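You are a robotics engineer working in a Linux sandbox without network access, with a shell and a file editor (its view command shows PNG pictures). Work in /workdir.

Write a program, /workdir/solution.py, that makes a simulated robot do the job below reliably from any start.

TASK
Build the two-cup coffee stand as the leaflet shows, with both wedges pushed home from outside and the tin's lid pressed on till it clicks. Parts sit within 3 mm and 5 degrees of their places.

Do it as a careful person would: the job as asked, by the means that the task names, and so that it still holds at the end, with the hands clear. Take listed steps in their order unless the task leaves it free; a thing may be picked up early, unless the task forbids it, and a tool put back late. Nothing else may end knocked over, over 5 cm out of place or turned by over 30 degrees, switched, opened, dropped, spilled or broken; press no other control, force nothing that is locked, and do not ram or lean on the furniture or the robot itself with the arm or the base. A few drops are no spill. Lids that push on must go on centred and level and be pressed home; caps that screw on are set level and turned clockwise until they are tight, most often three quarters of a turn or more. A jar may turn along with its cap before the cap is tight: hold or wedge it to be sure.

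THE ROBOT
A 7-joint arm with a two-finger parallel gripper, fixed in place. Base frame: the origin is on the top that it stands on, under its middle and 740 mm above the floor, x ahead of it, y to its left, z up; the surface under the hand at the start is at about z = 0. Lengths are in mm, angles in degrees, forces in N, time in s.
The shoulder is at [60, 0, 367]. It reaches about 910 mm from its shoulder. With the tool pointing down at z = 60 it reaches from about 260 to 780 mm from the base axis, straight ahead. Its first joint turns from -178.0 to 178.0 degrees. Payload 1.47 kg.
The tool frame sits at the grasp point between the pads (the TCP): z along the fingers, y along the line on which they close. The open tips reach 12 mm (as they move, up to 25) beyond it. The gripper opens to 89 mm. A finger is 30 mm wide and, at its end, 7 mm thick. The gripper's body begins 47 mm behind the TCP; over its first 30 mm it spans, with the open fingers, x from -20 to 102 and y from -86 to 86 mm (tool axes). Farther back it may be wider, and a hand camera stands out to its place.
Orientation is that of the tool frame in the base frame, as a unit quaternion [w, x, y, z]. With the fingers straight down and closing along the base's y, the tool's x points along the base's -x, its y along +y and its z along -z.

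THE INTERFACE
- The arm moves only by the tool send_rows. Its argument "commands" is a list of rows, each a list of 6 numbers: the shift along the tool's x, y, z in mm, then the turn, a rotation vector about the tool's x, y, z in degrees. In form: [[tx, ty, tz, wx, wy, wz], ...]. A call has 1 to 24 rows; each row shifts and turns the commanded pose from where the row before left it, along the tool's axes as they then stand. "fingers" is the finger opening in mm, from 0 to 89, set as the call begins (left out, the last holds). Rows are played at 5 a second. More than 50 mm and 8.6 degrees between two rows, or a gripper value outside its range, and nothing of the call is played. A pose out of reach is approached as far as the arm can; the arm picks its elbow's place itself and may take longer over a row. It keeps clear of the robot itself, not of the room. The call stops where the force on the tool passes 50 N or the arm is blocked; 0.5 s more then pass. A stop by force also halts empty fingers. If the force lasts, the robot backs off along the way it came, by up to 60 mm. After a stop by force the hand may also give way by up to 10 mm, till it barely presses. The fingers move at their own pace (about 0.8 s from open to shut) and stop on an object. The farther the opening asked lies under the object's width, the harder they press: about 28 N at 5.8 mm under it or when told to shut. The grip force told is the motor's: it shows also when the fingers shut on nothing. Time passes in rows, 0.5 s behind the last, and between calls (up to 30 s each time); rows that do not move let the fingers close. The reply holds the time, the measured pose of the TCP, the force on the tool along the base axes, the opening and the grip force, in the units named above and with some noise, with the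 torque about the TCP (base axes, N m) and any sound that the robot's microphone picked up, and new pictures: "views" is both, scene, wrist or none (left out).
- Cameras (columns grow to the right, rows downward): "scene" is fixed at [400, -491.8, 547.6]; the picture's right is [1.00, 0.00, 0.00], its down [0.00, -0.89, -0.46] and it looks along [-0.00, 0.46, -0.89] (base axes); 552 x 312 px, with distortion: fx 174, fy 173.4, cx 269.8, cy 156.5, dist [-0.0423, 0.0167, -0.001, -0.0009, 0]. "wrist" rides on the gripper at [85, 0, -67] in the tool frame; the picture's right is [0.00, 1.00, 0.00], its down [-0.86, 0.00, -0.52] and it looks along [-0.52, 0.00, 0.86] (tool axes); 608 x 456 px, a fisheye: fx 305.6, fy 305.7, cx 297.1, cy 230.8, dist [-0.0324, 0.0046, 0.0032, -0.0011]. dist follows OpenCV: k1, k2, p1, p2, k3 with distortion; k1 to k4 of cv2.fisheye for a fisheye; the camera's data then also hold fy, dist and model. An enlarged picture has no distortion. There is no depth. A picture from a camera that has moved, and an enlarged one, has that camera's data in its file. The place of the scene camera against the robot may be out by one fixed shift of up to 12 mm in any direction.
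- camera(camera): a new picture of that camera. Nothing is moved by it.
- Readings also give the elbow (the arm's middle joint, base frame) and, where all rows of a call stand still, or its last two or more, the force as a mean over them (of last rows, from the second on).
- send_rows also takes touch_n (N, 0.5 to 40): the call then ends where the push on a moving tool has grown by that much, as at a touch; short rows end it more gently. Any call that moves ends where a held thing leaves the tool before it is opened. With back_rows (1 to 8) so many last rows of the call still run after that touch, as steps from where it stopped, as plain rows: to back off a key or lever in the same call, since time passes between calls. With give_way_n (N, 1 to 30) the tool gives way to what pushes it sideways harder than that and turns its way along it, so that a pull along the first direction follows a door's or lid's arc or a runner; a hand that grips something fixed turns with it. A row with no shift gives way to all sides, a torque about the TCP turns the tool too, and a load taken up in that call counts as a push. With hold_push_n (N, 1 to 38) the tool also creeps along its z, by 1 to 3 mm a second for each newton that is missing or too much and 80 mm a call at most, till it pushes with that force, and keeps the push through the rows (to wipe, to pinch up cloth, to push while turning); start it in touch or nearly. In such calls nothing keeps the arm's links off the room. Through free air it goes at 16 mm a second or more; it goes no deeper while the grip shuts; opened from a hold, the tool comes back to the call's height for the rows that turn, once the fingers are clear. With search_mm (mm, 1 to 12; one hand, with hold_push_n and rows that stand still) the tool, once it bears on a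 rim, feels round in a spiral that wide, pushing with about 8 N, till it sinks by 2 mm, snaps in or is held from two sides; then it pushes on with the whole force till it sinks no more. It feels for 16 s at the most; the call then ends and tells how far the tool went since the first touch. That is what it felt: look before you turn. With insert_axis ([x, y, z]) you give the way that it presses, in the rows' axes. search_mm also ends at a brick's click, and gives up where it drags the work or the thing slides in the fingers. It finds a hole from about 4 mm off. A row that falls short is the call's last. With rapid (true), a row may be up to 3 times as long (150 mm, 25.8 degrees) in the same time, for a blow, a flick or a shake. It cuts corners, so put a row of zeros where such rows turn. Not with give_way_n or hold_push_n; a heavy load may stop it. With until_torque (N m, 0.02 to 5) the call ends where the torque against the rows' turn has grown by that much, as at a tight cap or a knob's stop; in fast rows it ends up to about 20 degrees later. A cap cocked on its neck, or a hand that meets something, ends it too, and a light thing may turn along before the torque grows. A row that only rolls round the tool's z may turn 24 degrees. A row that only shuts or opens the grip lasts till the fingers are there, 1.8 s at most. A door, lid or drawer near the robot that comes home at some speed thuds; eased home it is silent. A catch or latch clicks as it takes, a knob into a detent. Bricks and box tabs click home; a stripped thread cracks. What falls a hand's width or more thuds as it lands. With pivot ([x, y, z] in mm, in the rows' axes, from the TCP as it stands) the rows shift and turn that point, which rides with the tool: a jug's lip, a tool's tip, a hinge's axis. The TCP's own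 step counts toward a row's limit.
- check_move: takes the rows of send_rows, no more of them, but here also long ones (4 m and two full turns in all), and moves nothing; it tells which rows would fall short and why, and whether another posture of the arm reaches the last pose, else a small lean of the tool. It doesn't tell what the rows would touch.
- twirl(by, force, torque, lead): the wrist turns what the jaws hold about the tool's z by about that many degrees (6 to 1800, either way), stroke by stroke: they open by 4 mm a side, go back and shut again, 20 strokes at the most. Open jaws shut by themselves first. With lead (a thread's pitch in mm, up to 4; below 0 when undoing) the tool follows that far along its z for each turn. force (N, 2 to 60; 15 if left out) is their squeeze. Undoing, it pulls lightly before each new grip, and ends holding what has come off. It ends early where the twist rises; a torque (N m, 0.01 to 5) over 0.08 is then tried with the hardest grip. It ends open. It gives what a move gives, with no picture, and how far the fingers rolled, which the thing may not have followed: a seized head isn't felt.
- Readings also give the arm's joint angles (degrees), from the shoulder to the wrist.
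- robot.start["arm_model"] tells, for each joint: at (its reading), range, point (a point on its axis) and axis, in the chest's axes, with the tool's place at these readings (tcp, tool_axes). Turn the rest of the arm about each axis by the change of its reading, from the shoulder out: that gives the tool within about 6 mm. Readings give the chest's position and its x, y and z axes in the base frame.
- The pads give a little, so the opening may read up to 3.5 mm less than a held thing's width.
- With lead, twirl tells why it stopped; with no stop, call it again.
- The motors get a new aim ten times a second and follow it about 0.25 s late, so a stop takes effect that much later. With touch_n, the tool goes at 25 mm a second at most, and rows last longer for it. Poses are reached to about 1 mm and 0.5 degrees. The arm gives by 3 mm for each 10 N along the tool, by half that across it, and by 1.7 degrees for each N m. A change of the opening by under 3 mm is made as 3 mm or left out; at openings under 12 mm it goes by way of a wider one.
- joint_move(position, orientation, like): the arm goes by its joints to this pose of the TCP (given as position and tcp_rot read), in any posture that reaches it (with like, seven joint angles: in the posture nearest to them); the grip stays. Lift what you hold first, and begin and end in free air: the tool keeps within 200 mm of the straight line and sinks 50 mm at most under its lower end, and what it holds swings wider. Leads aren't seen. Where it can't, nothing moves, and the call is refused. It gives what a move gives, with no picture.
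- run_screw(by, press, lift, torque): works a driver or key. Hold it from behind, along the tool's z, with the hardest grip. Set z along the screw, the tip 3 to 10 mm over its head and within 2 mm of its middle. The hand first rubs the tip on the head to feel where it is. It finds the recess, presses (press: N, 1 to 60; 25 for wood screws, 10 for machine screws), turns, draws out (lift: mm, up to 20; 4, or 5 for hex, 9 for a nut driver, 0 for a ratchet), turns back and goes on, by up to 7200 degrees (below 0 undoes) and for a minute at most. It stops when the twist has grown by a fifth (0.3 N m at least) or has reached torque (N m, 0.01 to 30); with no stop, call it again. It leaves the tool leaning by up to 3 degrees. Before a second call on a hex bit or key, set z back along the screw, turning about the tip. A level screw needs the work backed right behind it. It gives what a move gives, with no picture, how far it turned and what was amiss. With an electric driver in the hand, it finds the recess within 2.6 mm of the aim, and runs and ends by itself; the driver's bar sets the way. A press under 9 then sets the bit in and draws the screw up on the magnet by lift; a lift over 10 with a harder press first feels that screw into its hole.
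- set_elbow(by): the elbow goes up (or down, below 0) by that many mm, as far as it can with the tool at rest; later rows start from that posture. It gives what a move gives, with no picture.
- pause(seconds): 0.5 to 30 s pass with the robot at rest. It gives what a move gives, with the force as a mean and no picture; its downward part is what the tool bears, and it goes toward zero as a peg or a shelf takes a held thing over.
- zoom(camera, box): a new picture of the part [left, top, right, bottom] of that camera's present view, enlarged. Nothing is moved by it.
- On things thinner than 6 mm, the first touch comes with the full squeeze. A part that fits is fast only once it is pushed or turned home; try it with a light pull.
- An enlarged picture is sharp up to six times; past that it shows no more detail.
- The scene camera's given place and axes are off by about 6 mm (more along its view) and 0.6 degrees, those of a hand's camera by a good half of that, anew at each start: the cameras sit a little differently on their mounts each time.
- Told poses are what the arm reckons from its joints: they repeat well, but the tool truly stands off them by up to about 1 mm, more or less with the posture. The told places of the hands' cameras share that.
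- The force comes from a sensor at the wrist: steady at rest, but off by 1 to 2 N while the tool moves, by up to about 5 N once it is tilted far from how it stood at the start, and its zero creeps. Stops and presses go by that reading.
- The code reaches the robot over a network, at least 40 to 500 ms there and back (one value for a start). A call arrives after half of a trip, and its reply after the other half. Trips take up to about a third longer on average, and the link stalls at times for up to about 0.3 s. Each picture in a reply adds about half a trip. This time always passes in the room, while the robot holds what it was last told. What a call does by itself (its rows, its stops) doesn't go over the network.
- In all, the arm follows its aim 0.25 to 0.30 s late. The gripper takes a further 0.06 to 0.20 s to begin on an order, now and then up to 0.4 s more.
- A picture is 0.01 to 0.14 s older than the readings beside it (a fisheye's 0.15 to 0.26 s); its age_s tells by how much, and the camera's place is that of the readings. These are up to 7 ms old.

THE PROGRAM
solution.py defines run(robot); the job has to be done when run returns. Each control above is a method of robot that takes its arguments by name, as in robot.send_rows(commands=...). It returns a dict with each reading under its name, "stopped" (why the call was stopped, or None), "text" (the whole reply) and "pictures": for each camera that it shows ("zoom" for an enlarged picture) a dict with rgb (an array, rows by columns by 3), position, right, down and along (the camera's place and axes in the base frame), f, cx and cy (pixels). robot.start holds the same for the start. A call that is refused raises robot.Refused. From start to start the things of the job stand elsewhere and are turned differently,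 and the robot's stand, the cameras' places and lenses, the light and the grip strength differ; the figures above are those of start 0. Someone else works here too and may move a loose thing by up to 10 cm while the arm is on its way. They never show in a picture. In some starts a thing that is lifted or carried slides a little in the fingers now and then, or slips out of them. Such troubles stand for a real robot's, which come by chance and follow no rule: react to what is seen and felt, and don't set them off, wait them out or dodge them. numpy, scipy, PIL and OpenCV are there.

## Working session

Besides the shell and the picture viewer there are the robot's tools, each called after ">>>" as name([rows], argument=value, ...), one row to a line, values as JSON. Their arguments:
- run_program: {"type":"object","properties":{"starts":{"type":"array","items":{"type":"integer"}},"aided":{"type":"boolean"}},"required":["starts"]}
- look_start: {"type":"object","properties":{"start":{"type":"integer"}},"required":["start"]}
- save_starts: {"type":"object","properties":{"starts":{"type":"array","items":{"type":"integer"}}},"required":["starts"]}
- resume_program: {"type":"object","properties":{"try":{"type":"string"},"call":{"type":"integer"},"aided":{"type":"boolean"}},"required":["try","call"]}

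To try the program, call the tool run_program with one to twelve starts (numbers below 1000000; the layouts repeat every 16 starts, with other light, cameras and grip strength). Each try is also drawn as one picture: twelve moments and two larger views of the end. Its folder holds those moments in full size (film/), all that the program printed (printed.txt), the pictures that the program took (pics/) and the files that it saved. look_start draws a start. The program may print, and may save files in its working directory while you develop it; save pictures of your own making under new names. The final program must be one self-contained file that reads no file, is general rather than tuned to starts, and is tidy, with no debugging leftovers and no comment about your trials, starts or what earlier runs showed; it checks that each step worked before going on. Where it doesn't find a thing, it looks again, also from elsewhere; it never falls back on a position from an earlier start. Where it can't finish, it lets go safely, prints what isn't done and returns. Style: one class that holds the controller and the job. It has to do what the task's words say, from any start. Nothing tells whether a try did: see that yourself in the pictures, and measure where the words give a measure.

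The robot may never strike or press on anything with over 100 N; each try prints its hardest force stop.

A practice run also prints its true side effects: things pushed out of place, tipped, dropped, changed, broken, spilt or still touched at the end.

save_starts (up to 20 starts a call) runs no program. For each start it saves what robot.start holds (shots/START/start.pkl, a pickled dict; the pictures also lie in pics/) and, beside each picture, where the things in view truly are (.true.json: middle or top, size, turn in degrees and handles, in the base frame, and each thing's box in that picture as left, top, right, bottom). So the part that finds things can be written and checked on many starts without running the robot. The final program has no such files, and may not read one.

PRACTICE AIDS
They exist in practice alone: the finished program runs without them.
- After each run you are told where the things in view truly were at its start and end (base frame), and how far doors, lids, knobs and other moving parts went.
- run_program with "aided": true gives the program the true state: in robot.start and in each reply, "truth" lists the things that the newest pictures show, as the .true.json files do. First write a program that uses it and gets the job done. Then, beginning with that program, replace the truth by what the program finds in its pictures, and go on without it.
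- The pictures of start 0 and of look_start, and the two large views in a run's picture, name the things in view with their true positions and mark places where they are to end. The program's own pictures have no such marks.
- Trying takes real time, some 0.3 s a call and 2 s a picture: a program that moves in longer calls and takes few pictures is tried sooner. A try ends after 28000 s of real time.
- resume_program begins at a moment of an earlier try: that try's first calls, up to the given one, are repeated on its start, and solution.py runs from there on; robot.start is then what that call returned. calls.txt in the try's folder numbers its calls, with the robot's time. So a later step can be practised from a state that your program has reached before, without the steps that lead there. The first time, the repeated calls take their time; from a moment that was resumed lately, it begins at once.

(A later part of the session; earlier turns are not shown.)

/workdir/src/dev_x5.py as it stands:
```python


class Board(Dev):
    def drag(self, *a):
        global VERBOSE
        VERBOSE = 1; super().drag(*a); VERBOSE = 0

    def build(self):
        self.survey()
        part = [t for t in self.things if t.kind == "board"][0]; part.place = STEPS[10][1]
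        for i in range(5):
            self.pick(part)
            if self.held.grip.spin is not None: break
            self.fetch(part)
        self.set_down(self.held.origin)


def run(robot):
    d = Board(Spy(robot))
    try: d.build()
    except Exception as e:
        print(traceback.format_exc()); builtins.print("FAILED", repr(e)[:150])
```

```bash
cd /workdir && cat src/d_job.py
```

```text
    # ------------------------------------------------------------ planning

    def hover(self, T):
        """The pose from which the hand comes down to T."""
        return self.within_reach(T @ pose(z=-85))

    def grip_room(self, grip, T, others, opening=None):
        """The room that the hand has at the tool pose T and on its way there; below 0 where it cannot get there."""
        opened, shut = hand_shape(opening or grip.opening), hand_shape(grip.width)
        if lowest(shut, T) < 1 or apply(T, opened.pieces[-3])[:, 2].min() < 8:
            return -1
        room = self.room(opened, T, others)
        if room < 0 or self.posture(T) is None or self.posture(T @ pose(z=-25)) is None:
            return -1
        hover = self.hover(T)
        if hover is None:
            return -1
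        for shape, at in [(shut, T), (opened, T @ pose(z=-25))] + [(opened, raised(hover, by)) for by in (0, 70, 140)]:
            if room > 0:
                room = self.room(shape, at, others, room)
        return room

    def strain(self, T):
        """A cost for a wrist that is wound far round."""
        joints = self.posture(T)
        return np.inf if joints is None else max(0, abs(joints[6]) - 60) / 25

    def spin_for(self, part, grip):
        """The turn about its own axis that a part is best put in with, or None if the hand has no room there."""
        options, seat, fit = [], self.base.T @ part.place, FITS[part.kind]
        for spin in SPINS.get(part.kind, (0,)):
            T = raised(seat, grip.drop) @ pose(yaw=spin) @ grip.T
            over = raised(T, fit.depth + 45)
            if part.kind == "wedge":
                T, over = shifted(T, -14 * seat[:3, 0]), shifted(over, -46 * seat[:3, 0])
            room = self.grip_room(grip, T, self.others(part), grip.width + 6)
            if room > 0.3 and self.posture(over) is not None:
                if not spin and part.kind not in ROUND:
                    return 0
                options.append((self.strain(T) - min(room, 12), spin))
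        return min(options)[1] if options else None

    def choose_grip(self, part, others, refused=()):
        """The best grip, if any, for a part among others; its spin is None if the part has to be set down again."""
        best, least = None, np.inf
        for grip in chain(grips_for(part.kind, part.T), top_grips(part.shape, part.T)):
            if grip.cost >= least:
                break
            if grip.number in refused or not fits_round(part.kind, grip):
                continue
            T = part.T @ grip.T
            room = self.grip_room(grip, T, others)
            if room < 1 and grip.opening > grip.width + 7:
                grip.opening, grip.cost = grip.width + 7, grip.cost + 80
                room = self.grip_room(grip, T, others)
            if room < 1:
                continue
            cost, grip.spin = grip.cost + 2 * max(0, 10 - room) + self.strain(T), None
            if cost < least and grip.final and part.place is not None:
                grip.spin = self.spin_for(part, grip)
                cost += 30 if grip.spin is None else 25 * (grip.spin != 0 and part.kind in FRONTED)
            if cost < least and grip.spin is None:
                cost += abs(grip.lean) / 4 if grip.drags else way_down(part.shape, part.T, grip)[1]
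            if cost < least:
                best, least = grip, cost
        return best

    def final_grips(self, part, T):
        """The grips that take a part which lies like T straight to its place."""
        return [grip for grip in grips_for(part.kind, T)
                if grip.final and (not grip.lean or tilt_of(T) > 45) and fits_round(part.kind, grip)
                and (part.place is None or part.kind in ROUND or self.spin_for(part, grip) is not None)]

    @staticmethod
    def righting_grips(part, T):
        """Some grips with which a part that lies like T can be set down more upright."""
        grips = (grip for grip in grips_for(part.kind, T) if tilt_of(T) > 45 and fits_round(part.kind, grip)
                 and way_down(part.shape, T, grip)[1] < tilt_of(T) - 45)
        return list(islice(grips, 10))

    def with_stand(self, part):
        """The other things, and those that the finished stand will add."""
        return self.others(part) + [self.thing(kind, self.base.T @ place) for kind, place in STEPS]

    @staticmethod
    def spots(area, near, inner=230, step=20):
        """Points of an area of the table that are within easy reach, the nearest to a point first."""
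        spots = grid(range(-300, 700, step), range(-800, 800, step), 0)
        reach = norm((spots - SHOULDER)[:, :2], axis=1)
        spots = spots[(depth_outside(spots, area) < 0) & (reach > inner) & (reach < 620), :2]
        return spots[np.argsort(norm(spots - near[:2], axis=1))]

    def free_spot(self, part, grip, origin):
        """A pose on the table, near the origin, where this grip can put a part and a better one can take it."""
        others, crowd = self.others(part), self.with_stand(part)
        attitude, _, rest = way_down(part.shape, origin, grip)
        betters = self.final_grips(part, rest) + self.righting_grips(part, rest)
        for area, inner, wanted in ((self.field, 400, 45), (self.field, 400, 25), (self.field, 400, 12),
                                    (self.table, 230, 25), (self.table, 230, 5)):
            for spot in self.spots(area, origin[:3, 3], inner):
                for turn in sorted(range(-150, 181, 30), key=abs):
                    T, lying = pose(*spot, 0, turn) @ attitude, pose(*spot, 0, turn) @ rest
                    if self.room(part.shape, T, crowd, wanted) < wanted:
                        if part.shape.radius > 60:
                            continue
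                        break
                    if self.grip_room(grip, T @ grip.T, others) > min(wanted, 10) - 2 and (not betters or any(
                            self.grip_room(better, lying @ better.T, crowd) > min(wanted, 20) - 2
                            for better in betters)):
                        return T
        raise RuntimeError(f"there is no free spot for the {part.kind}")

    def drag_spot(self, part, grip, origin):
        """A pose on the table to which a part can be dragged with this grip, and where a better grip has room."""
        others, middle, hand = self.others(part), apply(origin, part.shape.middle), hand_shape(grip.width)
        betters = self.final_grips(part, origin)
        if tilt_of(origin) > 10:
            betters = [any_grip for any_grip in grips_for(part.kind, origin)
                       if abs(any_grip.lean) < 15 and fits_round(part.kind, any_grip)]
        for wanted in (18, 10, 3):
            for spot in self.spots(self.table, middle, 230, 10)[:400]:
                T = shifted(origin, [*(spot - middle[:2]), 0])
                way = [(between(origin, T, share), share ** 2 * wanted) for share in (1, 0.6, 0.3)]
                if (all(self.room(part.shape, at, others) > need for at, need in way)
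                        and all(self.room(hand, at @ grip.T, others) > 0 for at, _ in way)
                        and self.grip_room(grip, T @ grip.T, others) > 2
                        and any(self.grip_room(better, T @ better.T, others) > min(wanted, 10) for better in betters)):
                    return T
        raise RuntimeError(f"there is no free spot for the {part.kind}")

    # ------------------------------------------------------------ taking

    def pick(self, part):
        """Takes a part and lifts it clear."""
        refused, just_found = set(), False
        for _ in range(8):
            grip, planned = self.choose_grip(part, self.others(part), refused), part.T
            if grip is None:
                self.make_room(part)
                continue
            self.fingers(grip.opening)
            self.travel(self.hover(part.T @ grip.T))
            reach = 25 if part.kind == "board" else 8
            seen = self.measure(part, self.close_up(part, reach + 6), reach, TURNS.get(part.kind, (0,)))
            if not (seen or just_found):
                self.find_again(part, apply(part.T, part.shape.middle))
                just_found = apart(part.shape, part.T, planned) < 4
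                continue
            if apart(part.shape, part.T, planned) > 6:
                continue
            hover, T = self.aim, part.T @ grip.T
            if not self.feasible(rows_along(hover, T @ pose(z=-25), 20) + rows_along(T @ pose(z=-25), T, 13)):
                refused.add(grip.number)
                continue
            there = self.move(T @ pose(z=-25), touch=4) and self.move(T, touch=4)
            if there and self.grasp(part, grip, just_found):
                if not grip.drags:
                    self.lift(part)
                return
            self.fingers(grip.opening)
            self.move(T @ pose(z=min(-25, (inv(T) @ self.aim)[2, 3])))
            self.move(hover)
            self.look_round(part)
            just_found = apart(part.shape, part.T, planned) < 4
            if just_found and not there:
                refused.add(grip.number)
        raise RuntimeError(f"the {part.kind} could not be taken")

    def make_room(self, part):
        """Sets aside the nearest of the loose parts that leave the hand no room to take a part."""
        others = sorted(self.others(part), key=lambda other: norm((other.T - part.T)[:3, 3]))
        loose = [other for other in others if other.kind in LOOSE[1:] and other.place is None][:3]
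        if self.choose_grip(part, [other for other in others if not any(other is one for one in loose)]):
            for other in loose:
                if self.choose_grip(other, self.others(other)):
                    self.persist(other, self.set_aside)
                    return
        raise RuntimeError(f"the hand has no room to take the {part.kind}")

    def look_round(self, part):
        """Measures a part and its loose neighbours anew."""
        near = apply(part.T, part.shape.middle)
        self.find_again(part, near)
        for other in self.others(part):
            middle = apply(other.T, other.shape.middle)
            if other.kind in LOOSE and other.seat is None and norm(middle - near) < 160 and not self.confirm(other):
                self.find_again(other, middle)

    def grasp(self, part, grip, just_found):
        """Shuts the fingers on the part if it is still between them."""
        planned = part.T
        seen = self.measure(part, self.close_up(part), spread=(1, 1, 0, 0, 0, 1), least=0.33)
        if not (seen or just_found) or apart(part.shape, part.T, planned) > 2.5:
            return False
        firm = grip.drags in (None, "pinched")
        self.fingers(0 if firm else grip.width + 1.5)
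        if not grip.width - 5.5 < self.width < grip.width + 2.5:
            return False
        in_hand = inv(self.tool) @ part.T
        in_hand[1, 3] -= (in_hand @ grip.T)[1, 3]
        in_hand = in_hand @ grip.aligned
        self.held, part.seat = Record(part=part, T=in_hand, width=firm * self.width, grip=grip, origin=part.T), None
        return True

    def lift(self, part):
        """Draws the held part out of where it stands, and backs away along the fingers."""
        in_slot = lowest(part.shape, part.T) > 2
        self.go(raised(self.aim, FITS[part.kind].depth + 10) if in_slot else self.aim @ pose(z=-25), touch=20, pace=8)
        self.go(self.within_reach(self.aim @ pose(z=-60)), pace=25)

    def measure_held(self):
        """Measures how the part sits in the fingers, where it may have slid or swung; gives how well it showed."""
        part, grip = self.held.part, self.held.grip
        view = self.close_up(part, 20)
        expected, pads = view.tool @ self.held.T, view.tool @ pose(z=tip_reach(grip.width) - 8, roll=90)
        part.T, best = self.fit(part, expected, [view], pads, (0.5, 0.5, 0.3, 0.2, 0.3, 0.3))
        first = best
        if best < 0.85:
            seeds = [turned(expected, pads, turn) for turn in (1.5, -1.5, *range(-21, 22, 3)) if turn]
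            seeds += [expected @ pose(yaw=turn) for turn in range(-16, 17, 4) if turn and part.kind == "cup"]
            slid, swung = self.search(part, [view], [expected], pads, 25), self.search(part, [view], seeds, pads, 16)
            for start in slid + swung[:12]:
                T, score = self.fit(part, start, [view], pads, (1, 1, 0.3, 0.2, 0.3, 0.7))
                change = T @ inv(expected)
                slide = apply(change, pads[:3, 3]) - pads[:3, 3]
                score -= 0.04 + 0.008 * (norm([*slide[:2], max(0, slide[2])]) + norm(untwist(change)[3:]))
                if score > max(best, 0.35):
                    part.T, best = T, score
        self.last_fit = Record(T=part.T, share=best, first=first, view=view, expected=expected, pads=pads)
        self.held.T = inv(view.tool) @ part.T
        return best

    def over_bare_table(self, goal):
        """The tool's pose, moved sideways till the camera has nothing but the table behind the held part."""
        part, others = self.held.part, self.others(self.held.part)
        eye, middle = apply(goal, self.mount[:3, 3]), apply(goal @ self.held.T, part.shape.middle)
        behind = eye + (middle - eye) * eye[2] / max(eye[2] - middle[2], 1)
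        for wanted in (60, 40, 25):
            for spot in self.spots(self.table, behind):
                T = shifted(goal, np.r_[spot, 0] - behind * [1, 1, 0])
                if (self.room(SHAPES["dish"], pose(*spot), others, wanted) >= wanted and self.posture(T) is not None
                        and self.room(hand_shape(40), T, others) > 20 < self.room(part.shape, T @ self.held.T, others)):
                    return T
        return goal

    def release(self):
        """Lets go, at first so little that the part comes to rest between the pads, and takes the hand back."""
        grip, self.held = self.held.grip, None
        self.send([[0.0] * 6] * 6, fingers=min(89, self.width + 3.1))
        self.fingers(grip.width + 7)
        self.go(self.aim @ pose(z=-25), pace=12)
        self.fingers(grip.opening)
        self.go(self.within_reach(self.aim @ pose(z=-55)))

    def fetch(self, part):
        """Brings the held part to a free spot, and sets it down more upright if it had fallen over."""
        origin, grip = self.held.origin, self.held.grip
        if grip.drags:
            self.drag(part, (self.drag_spot(part, grip, origin) - origin)[:3, 3])
        else:
            spot = self.free_spot(part, grip, origin)
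            self.travel(self.hover(spot @ inv(self.held.T)))
            self.measure_held()
            self.go(spot @ inv(self.held.T) @ pose(z=-25), touch=4)
            self.set_down(spot)
        if tilt_of(origin) > 10:
            self.find_again(part, apply(part.T, part.shape.middle), stood=False)

    def drag(self, part, way):
        """Slides the held part over the table."""
        on_top = self.held.grip.drags == "on top"
        if on_top:
            self.move(raised(self.aim, -8), touch=3, pace=2)
        self.move(raised(self.aim, -3 if on_top else 3.5))
        start = self.aim
        for share in np.linspace(0.25, 1, 4):
            self.move(shifted(start, share * way), touch=12, pace=3)
        self.move(raised(self.aim, 12 if on_top else -3), pace=5)
        part.T = shifted(self.held.origin, (self.tool - start)[:3, 3] * [1, 1, 0])
        self.release()

    def set_down(self, T):
        """Lowers the held part till it stands at about this pose, and lets go."""
        part, goal = self.held.part, T @ inv(self.held.T)
        if self.move(raised(goal, 5), touch=4):
            self.move(raised(goal, -3), touch=3, pace=1.5)
        part.T = shifted(T, (part.T - T)[:3, 3] * [1, 1, 0])
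        self.release()

    # ------------------------------------------------------------ putting in

    def holder(self, kind, place):
        """The thing on the stand that takes a kind at a place."""
        parts = [thing for thing in self.things if thing.kind == HOLDERS.get(kind) and thing.place is not None]
        return min(parts, key=lambda part: norm((part.place - place)[:3, 3]), default=self.base)

    def seat_of(self, part):
        """Where a part has to go, measured on what it goes into."""
        nominal, holder, was = self.base.T @ part.place, self.holder(part.kind, part.place), self.base.T
        if part.kind in ("rail", "board"):
            return nominal
        view = self.snap(nominal[:3, 3], 85 if holder is self.base else 60)
        if not self.measure(holder, view, spread=(1, 1, 0, 0, 0, 0.1), frame=nominal, least=0.4):
            self.measure(holder, view, reach=8, turns=(0, 1, -1, 2, -2), frame=nominal, least=0.5)
        if holder is self.base:
            self.follow_base(was)
            return self.base.T @ part.place
        seat = holder.T @ inv(holder.place) @ part.place
        if holder.kind in ROUND:
            return shifted(nominal, (seat - nominal)[:3, 3] * ([0.5, 0.5, 1] if part.kind in WITH_PLAY else 1))
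        return seat

    def follow_base(self, was):
        """Moves what is built on the base along with it."""
        for part in self.things:
            if part.seat is not None:
                part.T, part.seat = self.base.T @ inv(was) @ part.T, self.base.T @ inv(was) @ part.seat

    def bring(self, over, low):
        """Measures the held part in the fingers and carries it by the pose over to the pose low."""
        self.travel(over @ inv(self.held.T))
        kind = self.held.part.kind
        if kind == "upright" or self.measure_held() < 0.6:
            self.travel(self.over_bare_table(self.aim))
            if self.measure_held() < 0.25:
                self.held.grip.spin = None
                raise RuntimeError(f"the {kind} has turned in the fingers")
            self.travel(over @ inv(self.held.T))
        self.go(low @ inv(self.held.T), touch=4)

    def put(self, part):
        """Carries the held part to its seat, feels it in and presses it home."""
        fit, spin = FITS[part.kind], pose(yaw=self.held.grip.spin)
        seat = self.base.T @ part.place @ spin
        self.bring(raised(seat, fit.depth + 45), raised(seat, fit.depth + 14))
        seat = self.seat_of(part) @ spin
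        self.sounds = []
        self.feel_in(part, seat)
        if part.kind in WITH_PLAY:
            self.move(shifted(self.aim, [*(seat - part.T)[:2, 3], 1.5]))
        self.press(part, seat)
        part.T, part.seat, part.tries = seat, seat, part.tries + 1
        self.release()

    def feel_in(self, part, seat):
        """Lowers the held part; where it catches on a rim, lifts it a little and tries beside that."""
        fit = FITS[part.kind]
        goal, level, steps = seat @ inv(self.held.T), fit.depth, (9, 6, 4, 2)
        for beside in RAIL_SEARCH if part.kind == "rail" else SEARCH:
            for height in steps:
                self.go(raised(goal, level + height), touch=6)
                miss = apply(seat, [*beside, fit.lead]) - apply(part.T, [0, 0, fit.lead])
                goal = shifted(goal, 0.6 * miss * [1, 1, 0])
            self.move(raised(goal, -2), touch=4, pace=2 if level < 20 else 3.5)
            level, steps = (part.T - seat)[2, 3], (2.5, 1.5)
            if level < fit.inside + self.held.grip.drop:
                return
        raise RuntimeError(f"the {part.kind} does not go in")

    def press(self, part, seat):
        """Presses the held part home; the arm gives way, so it is sent some way deeper than the seat.

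        The rail may have slid down in the fingers unseen, and then seems to stop short.
        """
        fit = FITS[part.kind]
        slack = fit.inside if part.kind == "rail" else 3.5 + self.held.grip.drop
        self.move(raised(self.aim, (seat - part.T)[2, 3] - 0.5 * fit.push - 3), touch=fit.push, pace=1 + fit.push / 30)
        if (part.T - seat)[2, 3] > slack or part.kind == "lid" and "snap" not in self.sounds:
            raise RuntimeError(f"the {part.kind} does not go home")

    def put_wedge(self, part):
        """Slides the held wedge into its hole from outside, as far as it goes freely.

        The uprights sway under the push, so a short way is checked against where the hole then is.
        """
        seat, holder = self.base.T @ part.place, self.holder(part.kind, part.place)
        self.bring(seat @ pose(-46, 0, 50), seat @ pose(-46, 0, 12))
        seat, stood, height = self.seat_of(part), holder.T, 1.2
        for beside in (0, 1.5, -1.5, 3, -3):
            if not self.move(seat @ pose(-43, beside, height) @ inv(self.held.T), touch=4, pace=4):
                height = min(5, (inv(seat) @ part.T)[2, 3] + 1)
            self.move(seat @ pose(-14, beside, height) @ inv(self.held.T), touch=3, pace=2.5)
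            entered = (inv(seat) @ part.T)[0, 3] > -27 or (inv(self.seat_of(part)) @ part.T)[0, 3] > -32
            holder.T = stood
            if entered:
                part.seat = seat
                self.release()
                return
            self.move(seat @ pose(-43, beside, height) @ inv(self.held.T), touch=8)
        raise RuntimeError("the wedge does not go in")

    def squeeze_home(self, part, seat):
        """Squeezes a wedge home against its tenon, since a plain push would slide the whole stand.

        The hand leans, so that the outer finger pushes low on the head while the inner one clears the wedge's tip.
        """
        def astride(opening, lean, slack=0):
            sine, cosine = np.sin(np.radians(lean)), np.cos(np.radians(lean))
            height = max(4, 14 - opening * sine)
            outer_tip = pose(18 + slack - (opening - (23.5 - height) * sine) / cosine, 0, height, pitch=-lean)
            return seat @ outer_tip @ pose(opening / 2) @ attitude @ pose(z=-tip_reach(opening))

        def squeeze(lean, home):
            widths, under = [np.inf] * 3, 7
            while self.width > home + 0.8 and widths[-3] - self.width > 0.7:
                widths.append(self.width)
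                goal = astride(max(self.width - 3.5, home), lean)
                self.send(rows_along(self.aim, goal, 40) + [[0.0] * 6], fingers=self.width - under)
                self.aim, under = goal, min(12, under + 2 * (widths[-1] - self.width < 1.5))

        attitude = min(pointing_down(90), pointing_down(-90), key=lambda T: self.strain(raised(seat @ T, 30)))
        self.fingers(80)
        self.travel(raised(astride(80, 11, 4), 55))
        self.go(astride(80, 11, 4), touch=4)
        self.go(astride(80, 11, 1))
        for _ in range(3):
            squeeze(11, 36.5)
            self.fingers(self.width + 6)
            self.go(astride(self.width, 0, 2))
            squeeze(0, 34)
            self.fingers(0)
            home = self.width < 34.8
            self.fingers(self.width + 12)
            if home:
                break
            self.go(astride(self.width, 11, 2))
        part.T, part.seat, part.tries = seat, seat, part.tries + 1
        self.go(raised(self.aim, 65))

    def seated(self, part):
        """Looks whether a part sits in its seat; more loosely for those that their slots leave no choice."""
        view, turns = self.close_up(part, 12), (0,) if part.kind in ROUND else (0, 4, -4)
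        if part.kind == "scoop":
            leans = [part.seat @ pose(pitch=pitch, roll=roll) for pitch in (0, 2, -2, 4, -4) for roll in (0, 3.5, -3.5)]
            part.T = max((self.fit(part, T, [view], part.seat, (0.5, 0.5, 0.5, 2, 2, 2)) for T in leans),
                         key=lambda fit: fit[1] - 0.015 * tilt_of(fit[0]))[0]
        if not self.measure(part, view, 8, turns, (2, 2, 1, 2, 2, 2)):
            raise RuntimeError(f"the {part.kind} is not seen in its place")
        turn = untwist(inv(part.seat) @ part.T)[3:] if part.kind not in ROUND else tilt_of(part.T)
        facing = part.kind not in FRONTED or abs(yaw_of(inv(self.base.T @ part.place) @ part.seat)) < 10
        slack = 2 if part.kind in ("upright", "rail", "board", "lid") or part.tries > 2 else 1
        self.report(part)
        return facing and apart(part.shape, part.T, part.seat) < 2.5 * slack and norm(turn) < 3.5 * slack

    # ------------------------------------------------------------ the job

    def persist(self, part, attempt):
        """Repeats an attempt on a part till it gives True, and gets over the troubles on the way."""
        troubles, recovered = [], True
        for _ in range(16):
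            try:
                if not recovered:
                    self.recover(part, troubles[-1])
                recovered = True
                if attempt(part):
                    return
            except RuntimeError as trouble:
                troubles, recovered = troubles + [trouble], False
                if len(troubles) > 5:
                    raise
        raise RuntimeError(f"the {part.kind} does not stay in its place")

    def recover(self, part, trouble):
        """Backs away after a trouble, and looks for the part if it is no longer in the hand."""
        print(f"Trying again, since {trouble}.")
        self.aim = lost_at = self.tool
        if self.held and self.held.grip.drags:
            self.release()
        clear = self.within_reach(raised(self.aim, 50))
        if clear is not None:
            self.move(clear, touch=15)
        was = self.base.T
        if self.confirm(self.base) and norm((self.base.T - was)[:3, 3]) + abs(yaw_of(inv(was) @ self.base.T)) > 1.5:
            self.follow_base(was)
        else:
            self.base.T = was
        if not self.held:
            self.find_again(part, apply(lost_at, [0, 0, 30]))

    def advance(self, part):
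        """Takes a part a step nearer to its place; True once it is seen to sit there."""
        if not self.held:
            if part.seat is not None and self.seated(part):
                return True
            seat = self.base.T @ part.place if part.seat is None else part.seat
            off = apply(inv(seat), part.T[:3, 3])
            if part.kind == "wedge" and -34 < off[0] < 5 and norm(off[1:]) < 6:
                self.squeeze_home(part, seat)
                return False
            self.pick(part)
        if self.held.grip.spin is None:
            self.fetch(part)
        elif part.kind == "wedge":
            self.put_wedge(part)
        else:
            self.put(part)
        return False

    def set_aside(self, part):
        """Takes a part to a free spot; True once it stands there."""
        if not self.held:
            self.pick(part)
        self.fetch(part)
        return tilt_of(part.T) < 10

    def clear_away(self, part):
        """Sets a part aside if the growing stand would leave the hand no room to take it; True once it has room."""
        crowd, grips = self.with_stand(part), [] if self.held else self.final_grips(part, part.T)
        return any(self.grip_room(grip, part.T @ grip.T, crowd) > 8 for grip in grips) or self.set_aside(part)

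    def verify(self, part):
        """Looks whether a part is still in its place, and puts it back if not."""
        was = part.T
        if not self.confirm(part):
            self.find_again(part, apply(was, part.shape.middle))
        if apart(part.shape, part.T, was) > 4:
            self.persist(part, self.advance)
        else:
            part.T = was

    def install(self, kind, place):
        """Takes the nearest part of a kind to a place, once that which is to hold it is seen to be there."""
        holder = self.holder(kind, place)
        if holder.kind in ROUND:
            self.verify(holder)
        parts = [thing for thing in self.things if thing.kind == kind and thing.place is None]
        part = min(parts, key=lambda thing: norm((thing.T - self.base.T @ place)[:2, 3]))
        part.place = place
        self.persist(part, self.advance)

    def clear_wedges(self):
        for wedge in [thing for thing in self.things if thing.kind == "wedge"]:
            self.persist(wedge, self.clear_away)

    def review(self, *kinds):
        """Looks once more at parts that only stand in the stand."""
        for part in [thing for thing in self.things if thing.kind in kinds and thing.seat is not None]:
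            self.verify(part)

    def withdraw(self):
        """Puts a part that is still held back where it was taken, and lifts the hand well clear."""
        self.aim = self.tool
        try:
            if self.held:
                origin = self.held.origin
                self.travel(raised(origin, FITS[self.held.part.kind].depth + 20) @ inv(self.held.T))
                self.set_down(origin)
        finally:
            self.go(self.within_reach(raised(self.aim, max(0, 380 + self.hang(self.aim) - self.aim[2, 3]))), touch=15)

    def build(self):
        to_do = list(STEPS)
        try:
            self.survey()
            while to_do:
                if len(to_do) == len(STEPS) - 2:
                    self.clear_wedges()
                if to_do[0][0] == "board":
                    self.review("cup")
                self.install(*to_do[0])
                to_do.pop(0)
            self.review("scoop", "lid", "crest", "sock")
        except Exception as trouble:
            print(f"Not done, since {trouble}. Still to put in: {', '.join(kind for kind, _ in to_do) or 'that part'}.")
        try:
            self.withdraw()
        except (RuntimeError, self.robot.Refused) as trouble:
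            print(f"The hand stays where it is, since {trouble}.")
```

```bash
cd /workdir && sed -n 370,480p src/a_geometry.py; cat tmp/b1.py; ./mk.sh 'SAVE=0' dev_x5.py
```

```text
AROUND = range(0, 360, 15)
SKEWS = (0, 20, -20)
LEANS = (0, -12, 12, -22, 22, -30, 30, -38, 38, -46, 46, -54, -62)


def pinches(points, width, depths, yaws, cost=0, leans=LEANS, skews=(0,), about=pose(), drop=0, drags=None):
    """Ways to pinch a part at points where it is so wide, with the finger tips so far past the point.

    The yaws turn round the z axis of about. A skew pinch closes aslant, and turns the part by so much. Where the
    fingers reach below a flange, the part has to drop the last bit into its seat.
    """
    ways = product(np.reshape(points, (-1, 3)), enumerate(yaws), enumerate(depths), leans, skews)
    return [Record(frame=pose(*point) @ about @ pose(yaw=yaw + skew), width=width, depth=depth, lean=lean, drop=drop,
                   aligned=pose(*point, skew) @ inv(pose(*point)), drags=drags,
                   cost=cost + abs(lean) / 3 + 8 * shallow + 4 * rank * (len(yaws) == 2) + 2 * abs(skew))
            for point, (rank, yaw), (shallow, depth), lean, skew in ways]


def board_pinches():
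    """The web between the board's holes, and the ways to drag it to where the hand can get at that.

    These are: from a hole to its back edge, the leaning fingers loose in both holes, or their tips on its top.
    """
    found = pinches((-15.5, 0, 8), 46, (6,), (180, 0), leans=(0,))
    found += pinches([(32, 45, 8), (32, -45, 8)], 51, (6,), (90, -90), 5, (0,), drags="pinched")
    found += pinches([(31.8, 45, 8), (31.8, -45, 8)], 51.5, (4.5,), (90, -90), 5, (6, -6), drags="pinched")
    for (x, z, lean), side in product(((6, 9.5, 25), (9, 11, 35), (10.5, 12.5, 45)), (-1, 1)):
        found += pinches((-15.5 + side * x, 0, z), 46, (0,), (90 - 90 * side,), 2 * side + 32, (lean,), drags="loose")
    for x, lean in product((20, 36), (15, 25, 35, 42)):
        z = 17 + 15 * np.sin(np.radians(lean))
        found += pinches((x, 0, z), 87, (0,), (180, 0), 55 + x / 5, (lean,), drags="on top")
    return found


# The first pinch of each kind is the usual one; the others are for a part that is hemmed in or has fallen over.
PINCHES = {
    "dish": pinches((0, 0, 13), 70, (8.7,), AROUND),
    "cup": pinches((0, 0, 42), 56, (12,), (0, 180)) + pinches((0, 0, 42), 56, (12, 4), AROUND, 30),
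    "tin": pinches((0, 0, 44), 54, (12,), AROUND),
    "scoop": (pinches((3.1, 0, 97), 16, (19,), (90, -90))
              + pinches((0, 0, 46), 10, (8, 4), AROUND, 30)
              + pinches([(0, 0, 66), (0, 0, 12)], 10, (4,), AROUND, 50, LEANS[:5])
              + pinches((-1, 0, 98), 34, (8, 4), (0, 180), 50, LEANS[:5])),
    "lid": pinches((0, 0, 22), 20, (10,), AROUND) + pinches((0, 0, 8), 56, (8,), AROUND, 50),
    "upright": (pinches((-9, 0, 185), 18, (15,), (180, 0))
                + pinches((-9, 0, 180), 28, (12,), (90, -90), 30)
                + pinches((6, 0, 85), 46, (12, 3), (90, -90), 25)
                + pinches([(3, 0, 125), (3, 0, 85), (3, 0, 45)], 18, (12, 0), (180, 0), 25)
                + pinches([(0, 0, 150), (0, 0, 12)], 58, (12, 3), (90, -90), 40)
                + pinches((0, 0, -17), 34, (8,), (90, -90), 60)),
    "rail": (pinches((0, 30, 38), 8, (16,), (-90,)) + pinches((0, -30, 38), 8, (16,), (90,))
             + pinches((0, 0, 24), 48, (4, 0), (0, 180), 20, about=pose(roll=90))
             + pinches([(0, 60, 24), (0, -60, 24)], 48, (4, 0), (0, 180), 30, about=pose(roll=90))),
    "board": board_pinches(),
    "wedge": (pinches((-8, 0, 14), 14, (11.5,), (180, 0), skews=SKEWS)
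              + pinches((-8, 0, 25), 16, (10.5, 6), (90, -90), 12, skews=SKEWS)
              + pinches((-8, 0, 31), 16, (12,), (90, -90), 20)
              + pinches([(-17, 0, 18), (1, 0, 18)], 14, (8,), (180, 0), 14, skews=SKEWS)
              + pinches([(19, 0, 7), (28, 0, 7)], 10, (5,), (180, 0), 16, skews=SKEWS)),
    "crest": (pinches((0, 0, 30), 6, (16, 4), (90, -90))
              + pinches((0, 0, 26), 83, (4,), (0, 180), 30)
              + pinches((0, 0, 17.5), 59, (4,), (0, 180), 20, about=pose(roll=90))),
    "collar": pinches((0, 0, 17), 60, (10, 4), AROUND, drop=6),
    "sock": (pinches((-60, 0, 9), 12, (19, 9), (180, 0))
             + pinches((-58, 0, 9), 12, (8,), AROUND, 20, about=pose(pitch=90))
             + pinches((0, 0, 2), 54, (6,), AROUND, 30, drop=18)
             + pinches((0, 0, -66), 30, (12,), AROUND, 90)),
}


def grips_for(kind, T):
    """The ways to hold a part that lies at T, each as deep as the surface under it allows; the best first.

    Those that are not final serve only to fetch it to a better spot, or to set it upright.
    """
    grips, floor = [], max(0, lowest(SHAPES[kind], T))
    for number, pinch in enumerate(PINCHES[kind]):
        frame = T @ pinch.frame
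        slant = abs(frame[2, 1])
        if slant > 0.7:
            continue
        down = unit(frame[2, 1] * frame[:3, 1] - [0, 0, 1])
        frame[:3, :3] = np.c_[np.cross(frame[:3, 1], down), frame[:3, 1], down]
        opening = min(89, pinch.width + (16 if slant < 0.2 else 9))
        height = (frame[2, 3] - floor - 1.5 - max(0, slant - 0.02) * (opening / 2 + 7)) / -down[2]
        sine, cosine = abs(np.sin(np.radians(pinch.lean))), np.cos(np.radians(pinch.lean))
        depth = min(pinch.depth, height / (sine + cosine))
        if slant > 0.1 and depth < min(3, pinch.depth):
            continue
        aside = np.sign(pinch.lean) * max(0, 15 - (height - depth * cosine) / (sine + 1e-9))
        tool = inv(T) @ frame @ pose(pitch=-pinch.lean) @ pose(-aside, 0, depth - tip_reach(pinch.width - 2))
        final = 180 - tilt_of(tool) < FITS[kind].lean and np.allclose(pinch.aligned, pose()) and not pinch.drags
        grips.append(Record(T=tool, aligned=pinch.aligned, width=pinch.width, opening=opening, lean=pinch.lean,
                            number=number, drop=pinch.drop, final=final, drags=pinch.drags,
                            cost=pinch.cost + 30 * (not final) + 40 * slant))
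    return sorted(grips, key=lambda grip: grip.cost)


def top_grips(shape, T):
    """The ways to set the shut finger tips on a fallen part that cannot be pinched where it lies, to drag it."""
    hand, over = hand_shape(2), pose(*apply(T, shape.centre)[:2], highest(shape, T) + 12)
    for yaw, lean in product(AROUND, (0, -20, 20, -40)) if tilt_of(T) > 10 else ():
        tool = over @ pointing_down(yaw, lean) @ pose(-12 * np.sign(lean), 0, -tip_reach(2))
        for _ in range(3):
            tool = raised(tool, 2 - gap(hand, tool, shape, T, 25))
        yield Record(T=inv(T) @ tool, aligned=pose(), width=2, opening=3.5, lean=lean, number=(yaw, lean), drop=0,
                     final=False, drags="on top", cost=500)


def fits_round(kind, grip):
import sys; sys.path.insert(0,'/workdir')
from offline import *
for s in range(16):
    for full in (0,):
        c=layout(s)
        if not full: c.things=[t for t in c.things if t.kind not in('rail','upright','scoop','wedge')]
        part=[t for t in c.things if t.kind=='board'][0]; part.place=STEPS[10][1]; out=[str(six(part.T)[[0,1,3]].round())]
        take(c,part,out); print(s,full,' '.join(out))
```

```bash
cd /workdir && python tmp/b1.py
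```

```text
0 0 [226.  75. -13.] board[#2 l0 r25->250,140 0s]
1 0 [200.  83.   9.] board[#14 l25 r21->260,140 0s]
2 0 [206.  70.  -2.] board[#8 l6 r12->260,130 0s]
3 0 [234. 112. -15.] board[#2 l0 r25->250,150 0s]
4 0 [241.  97.   4.] board[#2 l0 r25->270,120 0s]
5 0 [217. 198. -25.] board[#2 l0 r25->230,230 1s]
6 0 [217.  67.   6.] board[#12 l6 r22->260,140 0s]
7 0 [220.  80. -17.] board[#2 l0 r25->250,170 0s]
8 0 [255. 139. -10.]
9 0 [220. 111.  18.] board[#10 l6 r25->250,150 2s]
10 0 [250. 107.  11.] board[#4 l0 r16->250,150 0s]
11 0 [247. 101.   7.] board[#4 l0 r22->260,140 0s]
12 0 [219. 123. -18.] board[#2 l0 r25->250,170 0s]
13 0 [216. 112.  -8.] board[#2 l0 r25->260,130 0s]
14 0 [221. 117.  11.] board[#2 l0 r15->250,150 0s]
15 0 [207. 125.   2.] board[#2 l0 r10->240,160 0s]
```

>>> run_program(starts=[2,6,9,13,15,1])

```text
start 2: the program ran to its end; ended at 246 s after 137 calls; force stops 0; side effects: none; picture: runs/061_start2/film.png
truly, at the start (base frame, mm): drip dish middle [293.0, -504.0, 8.0], turned -81.0 degrees; enamel cup middle [82.0, -439.0, 29.0], turned -86.0 degrees; stand upright middle [440.0, 195.0, 116.0], turned -90.0 degrees; locking wedge middle [88.0, -182.0, 12.0], turned -57.0 degrees; brass collar middle [157.0, -723.0, 11.0], turned -81.0 degrees; flannel coffee sock middle [433.0, -542.0, 72.0], turned -90.0 degrees; drip dish middle [300.0, -629.0, 8.0], turned -81.0 degrees; enamel cup middle [141.0, -593.0, 29.0], turned -113.0 degrees; stand upright middle [440.0, 130.0, 116.0], turned -90.0 degrees; locking wedge middle [200.0, -306.0, 12.0], turned 86.0 degrees; brass collar middle [270.0, -722.0, 11.0], turned -87.0 degrees; flannel coffee sock middle [433.0, -628.0, 72.0], turned -90.0 degrees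; name rail middle [375.0, 95.0, 36.0], turned -90.0 degrees; stand top board middle [206.0, 70.0, 7.0], turned -92.0 degrees; painted crest middle [445.0, 55.0, 42.0], turned -90.0 degrees; wooden coffee scoop middle [448.0, -17.0, 62.0], turned -90.0 degrees
truly, at the end (base frame, mm): drip dish middle [293.0, -504.0, 8.0], turned -81.0 degrees; enamel cup middle [82.0, -439.0, 29.0], turned -86.0 degrees; stand upright middle [440.0, 195.0, 116.0], turned -90.0 degrees; locking wedge middle [88.0, -182.0, 12.0], turned -57.0 degrees; brass collar middle [157.0, -723.0, 11.0], turned -81.0 degrees; flannel coffee sock middle [433.0, -542.0, 72.0], turned -90.0 degrees; drip dish middle [300.0, -629.0, 8.0], turned -81.0 degrees; enamel cup middle [141.0, -593.0, 29.0], turned -113.0 degrees; stand upright middle [440.0, 130.0, 116.0], turned -90.0 degrees; locking wedge middle [200.0, -306.0, 12.0], turned 86.0 degrees; brass collar middle [270.0, -722.0, 11.0], turned -87.0 degrees; flannel coffee sock middle [433.0, -628.0, 72.0], turned -90.0 degrees; name rail middle [375.0, 95.0, 36.0], turned -90.0 degrees; stand top board middle [260.0, 130.0, 7.0], turned -92.0 degrees; painted crest middle [445.0, 55.0, 42.0], turned -90.0 degrees; wooden coffee scoop middle [448.0, -17.0, 62.0], turned -90.0 degrees

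start 6: the program ran to its end; ended at 189 s after 114 calls; force stops 0; side effects: none; picture: runs/061_start6/film.png
truly, at the start (base frame, mm): drip dish middle [288.0, -476.0, 8.0], turned -95.0 degrees; enamel cup middle [179.0, -472.0, 29.0], turned -117.0 degrees; stand upright middle [440.0, 195.0, 116.0], turned -90.0 degrees; locking wedge middle [212.0, -118.0, 12.0], turned -92.0 degrees; brass collar middle [221.0, -719.0, 11.0], turned -117.0 degrees; flannel coffee sock middle [433.0, -542.0, 72.0], turned -90.0 degrees; drip dish middle [266.0, -607.0, 8.0], turned -76.0 degrees; enamel cup middle [163.0, -602.0, 29.0], turned -73.0 degrees; stand upright middle [440.0, 130.0, 116.0], turned -90.0 degrees; locking wedge middle [136.0, -248.0, 12.0], turned 98.0 degrees; brass collar middle [311.0, -712.0, 11.0], turned -81.0 degrees; flannel coffee sock middle [433.0, -628.0, 72.0], turned -90.0 degrees; name rail middle [375.0, 95.0, 36.0], turned -90.0 degrees; stand top board middle [217.0, 67.0, 7.0], turned -84.0 degrees; painted crest middle [445.0, 55.0, 42.0], turned -90.0 degrees; wooden coffee scoop middle [448.0, -17.0, 62.0], turned -90.0 degrees
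truly, at the end (base frame, mm): drip dish middle [288.0, -476.0, 8.0], turned -95.0 degrees; enamel cup middle [179.0, -472.0, 29.0], turned -117.0 degrees; stand upright middle [440.0, 195.0, 116.0], turned -90.0 degrees; locking wedge middle [212.0, -118.0, 12.0], turned -92.0 degrees; brass collar middle [221.0, -719.0, 11.0], turned -117.0 degrees; flannel coffee sock middle [433.0, -542.0, 72.0], turned -90.0 degrees; drip dish middle [266.0, -607.0, 8.0], turned -76.0 degrees; enamel cup middle [163.0, -602.0, 29.0], turned -73.0 degrees; stand upright middle [440.0, 130.0, 116.0], turned -90.0 degrees; locking wedge middle [136.0, -248.0, 12.0], turned 98.0 degrees; brass collar middle [311.0, -712.0, 11.0], turned -81.0 degrees; flannel coffee sock middle [433.0, -628.0, 72.0], turned -90.0 degrees; name rail middle [375.0, 95.0, 36.0], turned -90.0 degrees; stand top board middle [262.0, 141.0, 7.0], turned -84.0 degrees; painted crest middle [445.0, 55.0, 42.0], turned -90.0 degrees; wooden coffee scoop middle [448.0, -17.0, 62.0], turned -90.0 degrees

start 9: the program ran to its end; ended at 203 s after 114 calls; force stops 0; side effects: none; picture: runs/061_start9/film.png
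truly, at the start (base frame, mm): drip dish middle [327.0, -492.0, 8.0], turned -86.0 degrees; enamel cup middle [109.0, -482.0, 29.0], turned -58.0 degrees; stand upright middle [440.0, 195.0, 116.0], turned -90.0 degrees; locking wedge middle [197.0, -127.0, 12.0], turned -120.0 degrees; brass collar middle [214.0, -732.0, 11.0], turned -74.0 degrees; flannel coffee sock middle [433.0, -542.0, 72.0], turned -90.0 degrees; drip dish middle [302.0, -595.0, 8.0], turned -59.0 degrees; enamel cup middle [161.0, -575.0, 29.0], turned -85.0 degrees; stand upright middle [440.0, 130.0, 116.0], turned -90.0 degrees; locking wedge middle [188.0, -285.0, 12.0], turned 89.0 degrees; brass collar middle [321.0, -719.0, 11.0], turned -97.0 degrees; flannel coffee sock middle [433.0, -628.0, 72.0], turned -90.0 degrees; name rail middle [375.0, 95.0, 36.0], turned -90.0 degrees; stand top board middle [220.0, 111.0, 7.0], turned -72.0 degrees; painted crest middle [445.0, 55.0, 42.0], turned -90.0 degrees; wooden coffee scoop middle [448.0, -17.0, 62.0], turned -90.0 degrees
truly, at the end (base frame, mm): drip dish middle [327.0, -492.0, 8.0], turned -86.0 degrees; enamel cup middle [109.0, -482.0, 29.0], turned -58.0 degrees; stand upright middle [440.0, 195.0, 116.0], turned -90.0 degrees; locking wedge middle [197.0, -127.0, 12.0], turned -120.0 degrees; brass collar middle [214.0, -732.0, 11.0], turned -74.0 degrees; flannel coffee sock middle [433.0, -542.0, 72.0], turned -90.0 degrees; drip dish middle [302.0, -595.0, 8.0], turned -59.0 degrees; enamel cup middle [161.0, -575.0, 29.0], turned -85.0 degrees; stand upright middle [440.0, 130.0, 116.0], turned -90.0 degrees; locking wedge middle [188.0, -285.0, 12.0], turned 89.0 degrees; brass collar middle [321.0, -719.0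, 11.0], turned -97.0 degrees; flannel coffee sock middle [433.0, -628.0, 72.0], turned -90.0 degrees; name rail middle [375.0, 95.0, 36.0], turned -90.0 degrees; stand top board middle [242.0, 249.0, 7.0], turned -72.0 degrees; painted crest middle [445.0, 55.0, 42.0], turned -90.0 degrees; wooden coffee scoop middle [448.0, -17.0, 62.0], turned -90.0 degrees

start 13: the program ran to its end; ended at 186 s after 114 calls; force stops 0; side effects: none; picture: runs/061_start13/film.png
truly, at the start (base frame, mm): drip dish middle [320.0, -499.0, 8.0], turned -95.0 degrees; enamel cup middle [223.0, -474.0, 29.0], turned -101.0 degrees; stand upright middle [440.0, 195.0, 116.0], turned -90.0 degrees; locking wedge middle [177.0, -135.0, 12.0], turned -83.0 degrees; brass collar middle [109.0, -639.0, 11.0], turned -112.0 degrees; flannel coffee sock middle [433.0, -542.0, 72.0], turned -90.0 degrees; drip dish middle [290.0, -591.0, 8.0], turned -95.0 degrees; enamel cup middle [108.0, -494.0, 29.0], turned -117.0 degrees; stand upright middle [440.0, 130.0, 116.0], turned -90.0 degrees; locking wedge middle [146.0, -215.0, 12.0], turned 93.0 degrees; brass collar middle [204.0, -707.0, 11.0], turned -73.0 degrees; flannel coffee sock middle [433.0, -628.0, 72.0], turned -90.0 degrees; name rail middle [375.0, 95.0, 36.0], turned -90.0 degrees; stand top board middle [216.0, 112.0, 7.0], turned -98.0 degrees; painted crest middle [445.0, 55.0, 42.0], turned -90.0 degrees; wooden coffee scoop middle [448.0, -17.0, 62.0], turned -90.0 degrees
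truly, at the end (base frame, mm): drip dish middle [320.0, -499.0, 8.0], turned -95.0 degrees; enamel cup middle [223.0, -474.0, 29.0], turned -101.0 degrees; stand upright middle [440.0, 195.0, 116.0], turned -90.0 degrees; locking wedge middle [177.0, -135.0, 12.0], turned -83.0 degrees; brass collar middle [109.0, -639.0, 11.0], turned -112.0 degrees; flannel coffee sock middle [433.0, -542.0, 72.0], turned -90.0 degrees; drip dish middle [290.0, -591.0, 8.0], turned -95.0 degrees; enamel cup middle [108.0, -494.0, 29.0], turned -117.0 degrees; stand upright middle [440.0, 130.0, 116.0], turned -90.0 degrees; locking wedge middle [146.0, -215.0, 12.0], turned 93.0 degrees; brass collar middle [204.0, -707.0, 11.0], turned -73.0 degrees; flannel coffee sock middle [433.0, -628.0, 72.0], turned -90.0 degrees; name rail middle [375.0, 95.0, 36.0], turned -90.0 degrees; stand top board middle [262.0, 132.0, 7.0], turned -98.0 degrees; painted crest middle [445.0, 55.0, 42.0], turned -90.0 degrees; wooden coffee scoop middle [448.0, -17.0, 62.0], turned -90.0 degrees

start 15: the program ran to its end; ended at 195 s after 113 calls; force stops 0; side effects: none; picture: runs/061_start15/film.png
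truly, at the start (base frame, mm): drip dish middle [321.0, -486.0, 8.0], turned -90.0 degrees; enamel cup middle [79.0, -367.0, 29.0], turned -65.0 degrees; stand upright middle [440.0, 195.0, 116.0], turned -90.0 degrees; locking wedge middle [173.0, -106.0, 12.0], turned -83.0 degrees; brass collar middle [187.0, -724.0, 11.0], turned -121.0 degrees; flannel coffee sock middle [433.0, -542.0, 72.0], turned -90.0 degrees; drip dish middle [322.0, -579.0, 8.0], turned -86.0 degrees; enamel cup middle [94.0, -577.0, 29.0], turned -83.0 degrees; stand upright middle [440.0, 130.0, 116.0], turned -90.0 degrees; locking wedge middle [177.0, -214.0, 12.0], turned 86.0 degrees; brass collar middle [216.0, -617.0, 11.0], turned -63.0 degrees; flannel coffee sock middle [433.0, -628.0, 72.0], turned -90.0 degrees; name rail middle [375.0, 95.0, 36.0], turned -90.0 degrees; stand top board middle [207.0, 125.0, 7.0], turned -88.0 degrees; painted crest middle [445.0, 55.0, 42.0], turned -90.0 degrees; wooden coffee scoop middle [448.0, -17.0, 62.0], turned -90.0 degrees
truly, at the end (base frame, mm): drip dish middle [321.0, -486.0, 8.0], turned -90.0 degrees; enamel cup middle [79.0, -367.0, 29.0], turned -65.0 degrees; stand upright middle [440.0, 195.0, 116.0], turned -90.0 degrees; locking wedge middle [173.0, -106.0, 12.0], turned -83.0 degrees; brass collar middle [187.0, -724.0, 11.0], turned -121.0 degrees; flannel coffee sock middle [433.0, -542.0, 72.0], turned -90.0 degrees; drip dish middle [322.0, -579.0, 8.0], turned -86.0 degrees; enamel cup middle [94.0, -577.0, 29.0], turned -83.0 degrees; stand upright middle [440.0, 130.0, 116.0], turned -90.0 degrees; locking wedge middle [177.0, -214.0, 12.0], turned 86.0 degrees; brass collar middle [216.0, -617.0,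 11.0], turned -63.0 degrees; flannel coffee sock middle [433.0, -628.0, 72.0], turned -90.0 degrees; name rail middle [375.0, 95.0, 36.0], turned -90.0 degrees; stand top board middle [241.0, 159.0, 7.0], turned -88.0 degrees; painted crest middle [445.0, 55.0, 42.0], turned -90.0 degrees; wooden coffee scoop middle [448.0, -17.0, 62.0], turned -90.0 degrees

start 1: the program ran to its end; ended at 214 s after 115 calls; force stops 0; side effects: none; picture: runs/061_start1/film.png
truly, at the start (base frame, mm): drip dish middle [321.0, -502.0, 8.0], turned -84.0 degrees; enamel cup middle [95.0, -457.0, 29.0], turned -95.0 degrees; stand upright middle [440.0, 195.0, 116.0], turned -90.0 degrees; locking wedge middle [150.0, -154.0, 12.0], turned -82.0 degrees; brass collar middle [113.0, -679.0, 11.0], turned -62.0 degrees; flannel coffee sock middle [433.0, -542.0, 72.0], turned -90.0 degrees; drip dish middle [324.0, -641.0, 8.0], turned -82.0 degrees; enamel cup middle [222.0, -508.0, 29.0], turned -97.0 degrees; stand upright middle [440.0, 130.0, 116.0], turned -90.0 degrees; locking wedge middle [196.0, -317.0, 12.0], turned 74.0 degrees; brass collar middle [225.0, -610.0, 11.0], turned -79.0 degrees; flannel coffee sock middle [433.0, -628.0, 72.0], turned -90.0 degrees; name rail middle [375.0, 95.0, 36.0], turned -90.0 degrees; stand top board middle [200.0, 83.0, 7.0], turned -81.0 degrees; painted crest middle [445.0, 55.0, 42.0], turned -90.0 degrees; wooden coffee scoop middle [448.0, -17.0, 62.0], turned -90.0 degrees
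truly, at the end (base frame, mm): drip dish middle [321.0, -502.0, 8.0], turned -84.0 degrees; enamel cup middle [95.0, -457.0, 29.0], turned -95.0 degrees; stand upright middle [440.0, 195.0, 116.0], turned -90.0 degrees; locking wedge middle [150.0, -154.0, 12.0], turned -82.0 degrees; brass collar middle [113.0, -679.0, 11.0], turned -62.0 degrees; flannel coffee sock middle [433.0, -542.0, 72.0], turned -90.0 degrees; drip dish middle [324.0, -641.0, 8.0], turned -82.0 degrees; enamel cup middle [222.0, -508.0, 29.0], turned -97.0 degrees; stand upright middle [440.0, 130.0, 116.0], turned -90.0 degrees; locking wedge middle [196.0, -317.0, 12.0], turned 74.0 degrees; brass collar middle [225.0, -610.0, 11.0], turned -79.0 degrees; flannel coffee sock middle [433.0, -628.0, 72.0], turned -90.0 degrees; name rail middle [375.0, 95.0, 36.0], turned -90.0 degrees; stand top board middle [237.0, 171.0, 7.0], turned -85.0 degrees; painted crest middle [445.0, 55.0, 42.0], turned -90.0 degrees; wooden coffee scoop middle [448.0, -17.0, 62.0], turned -90.0 degrees
```

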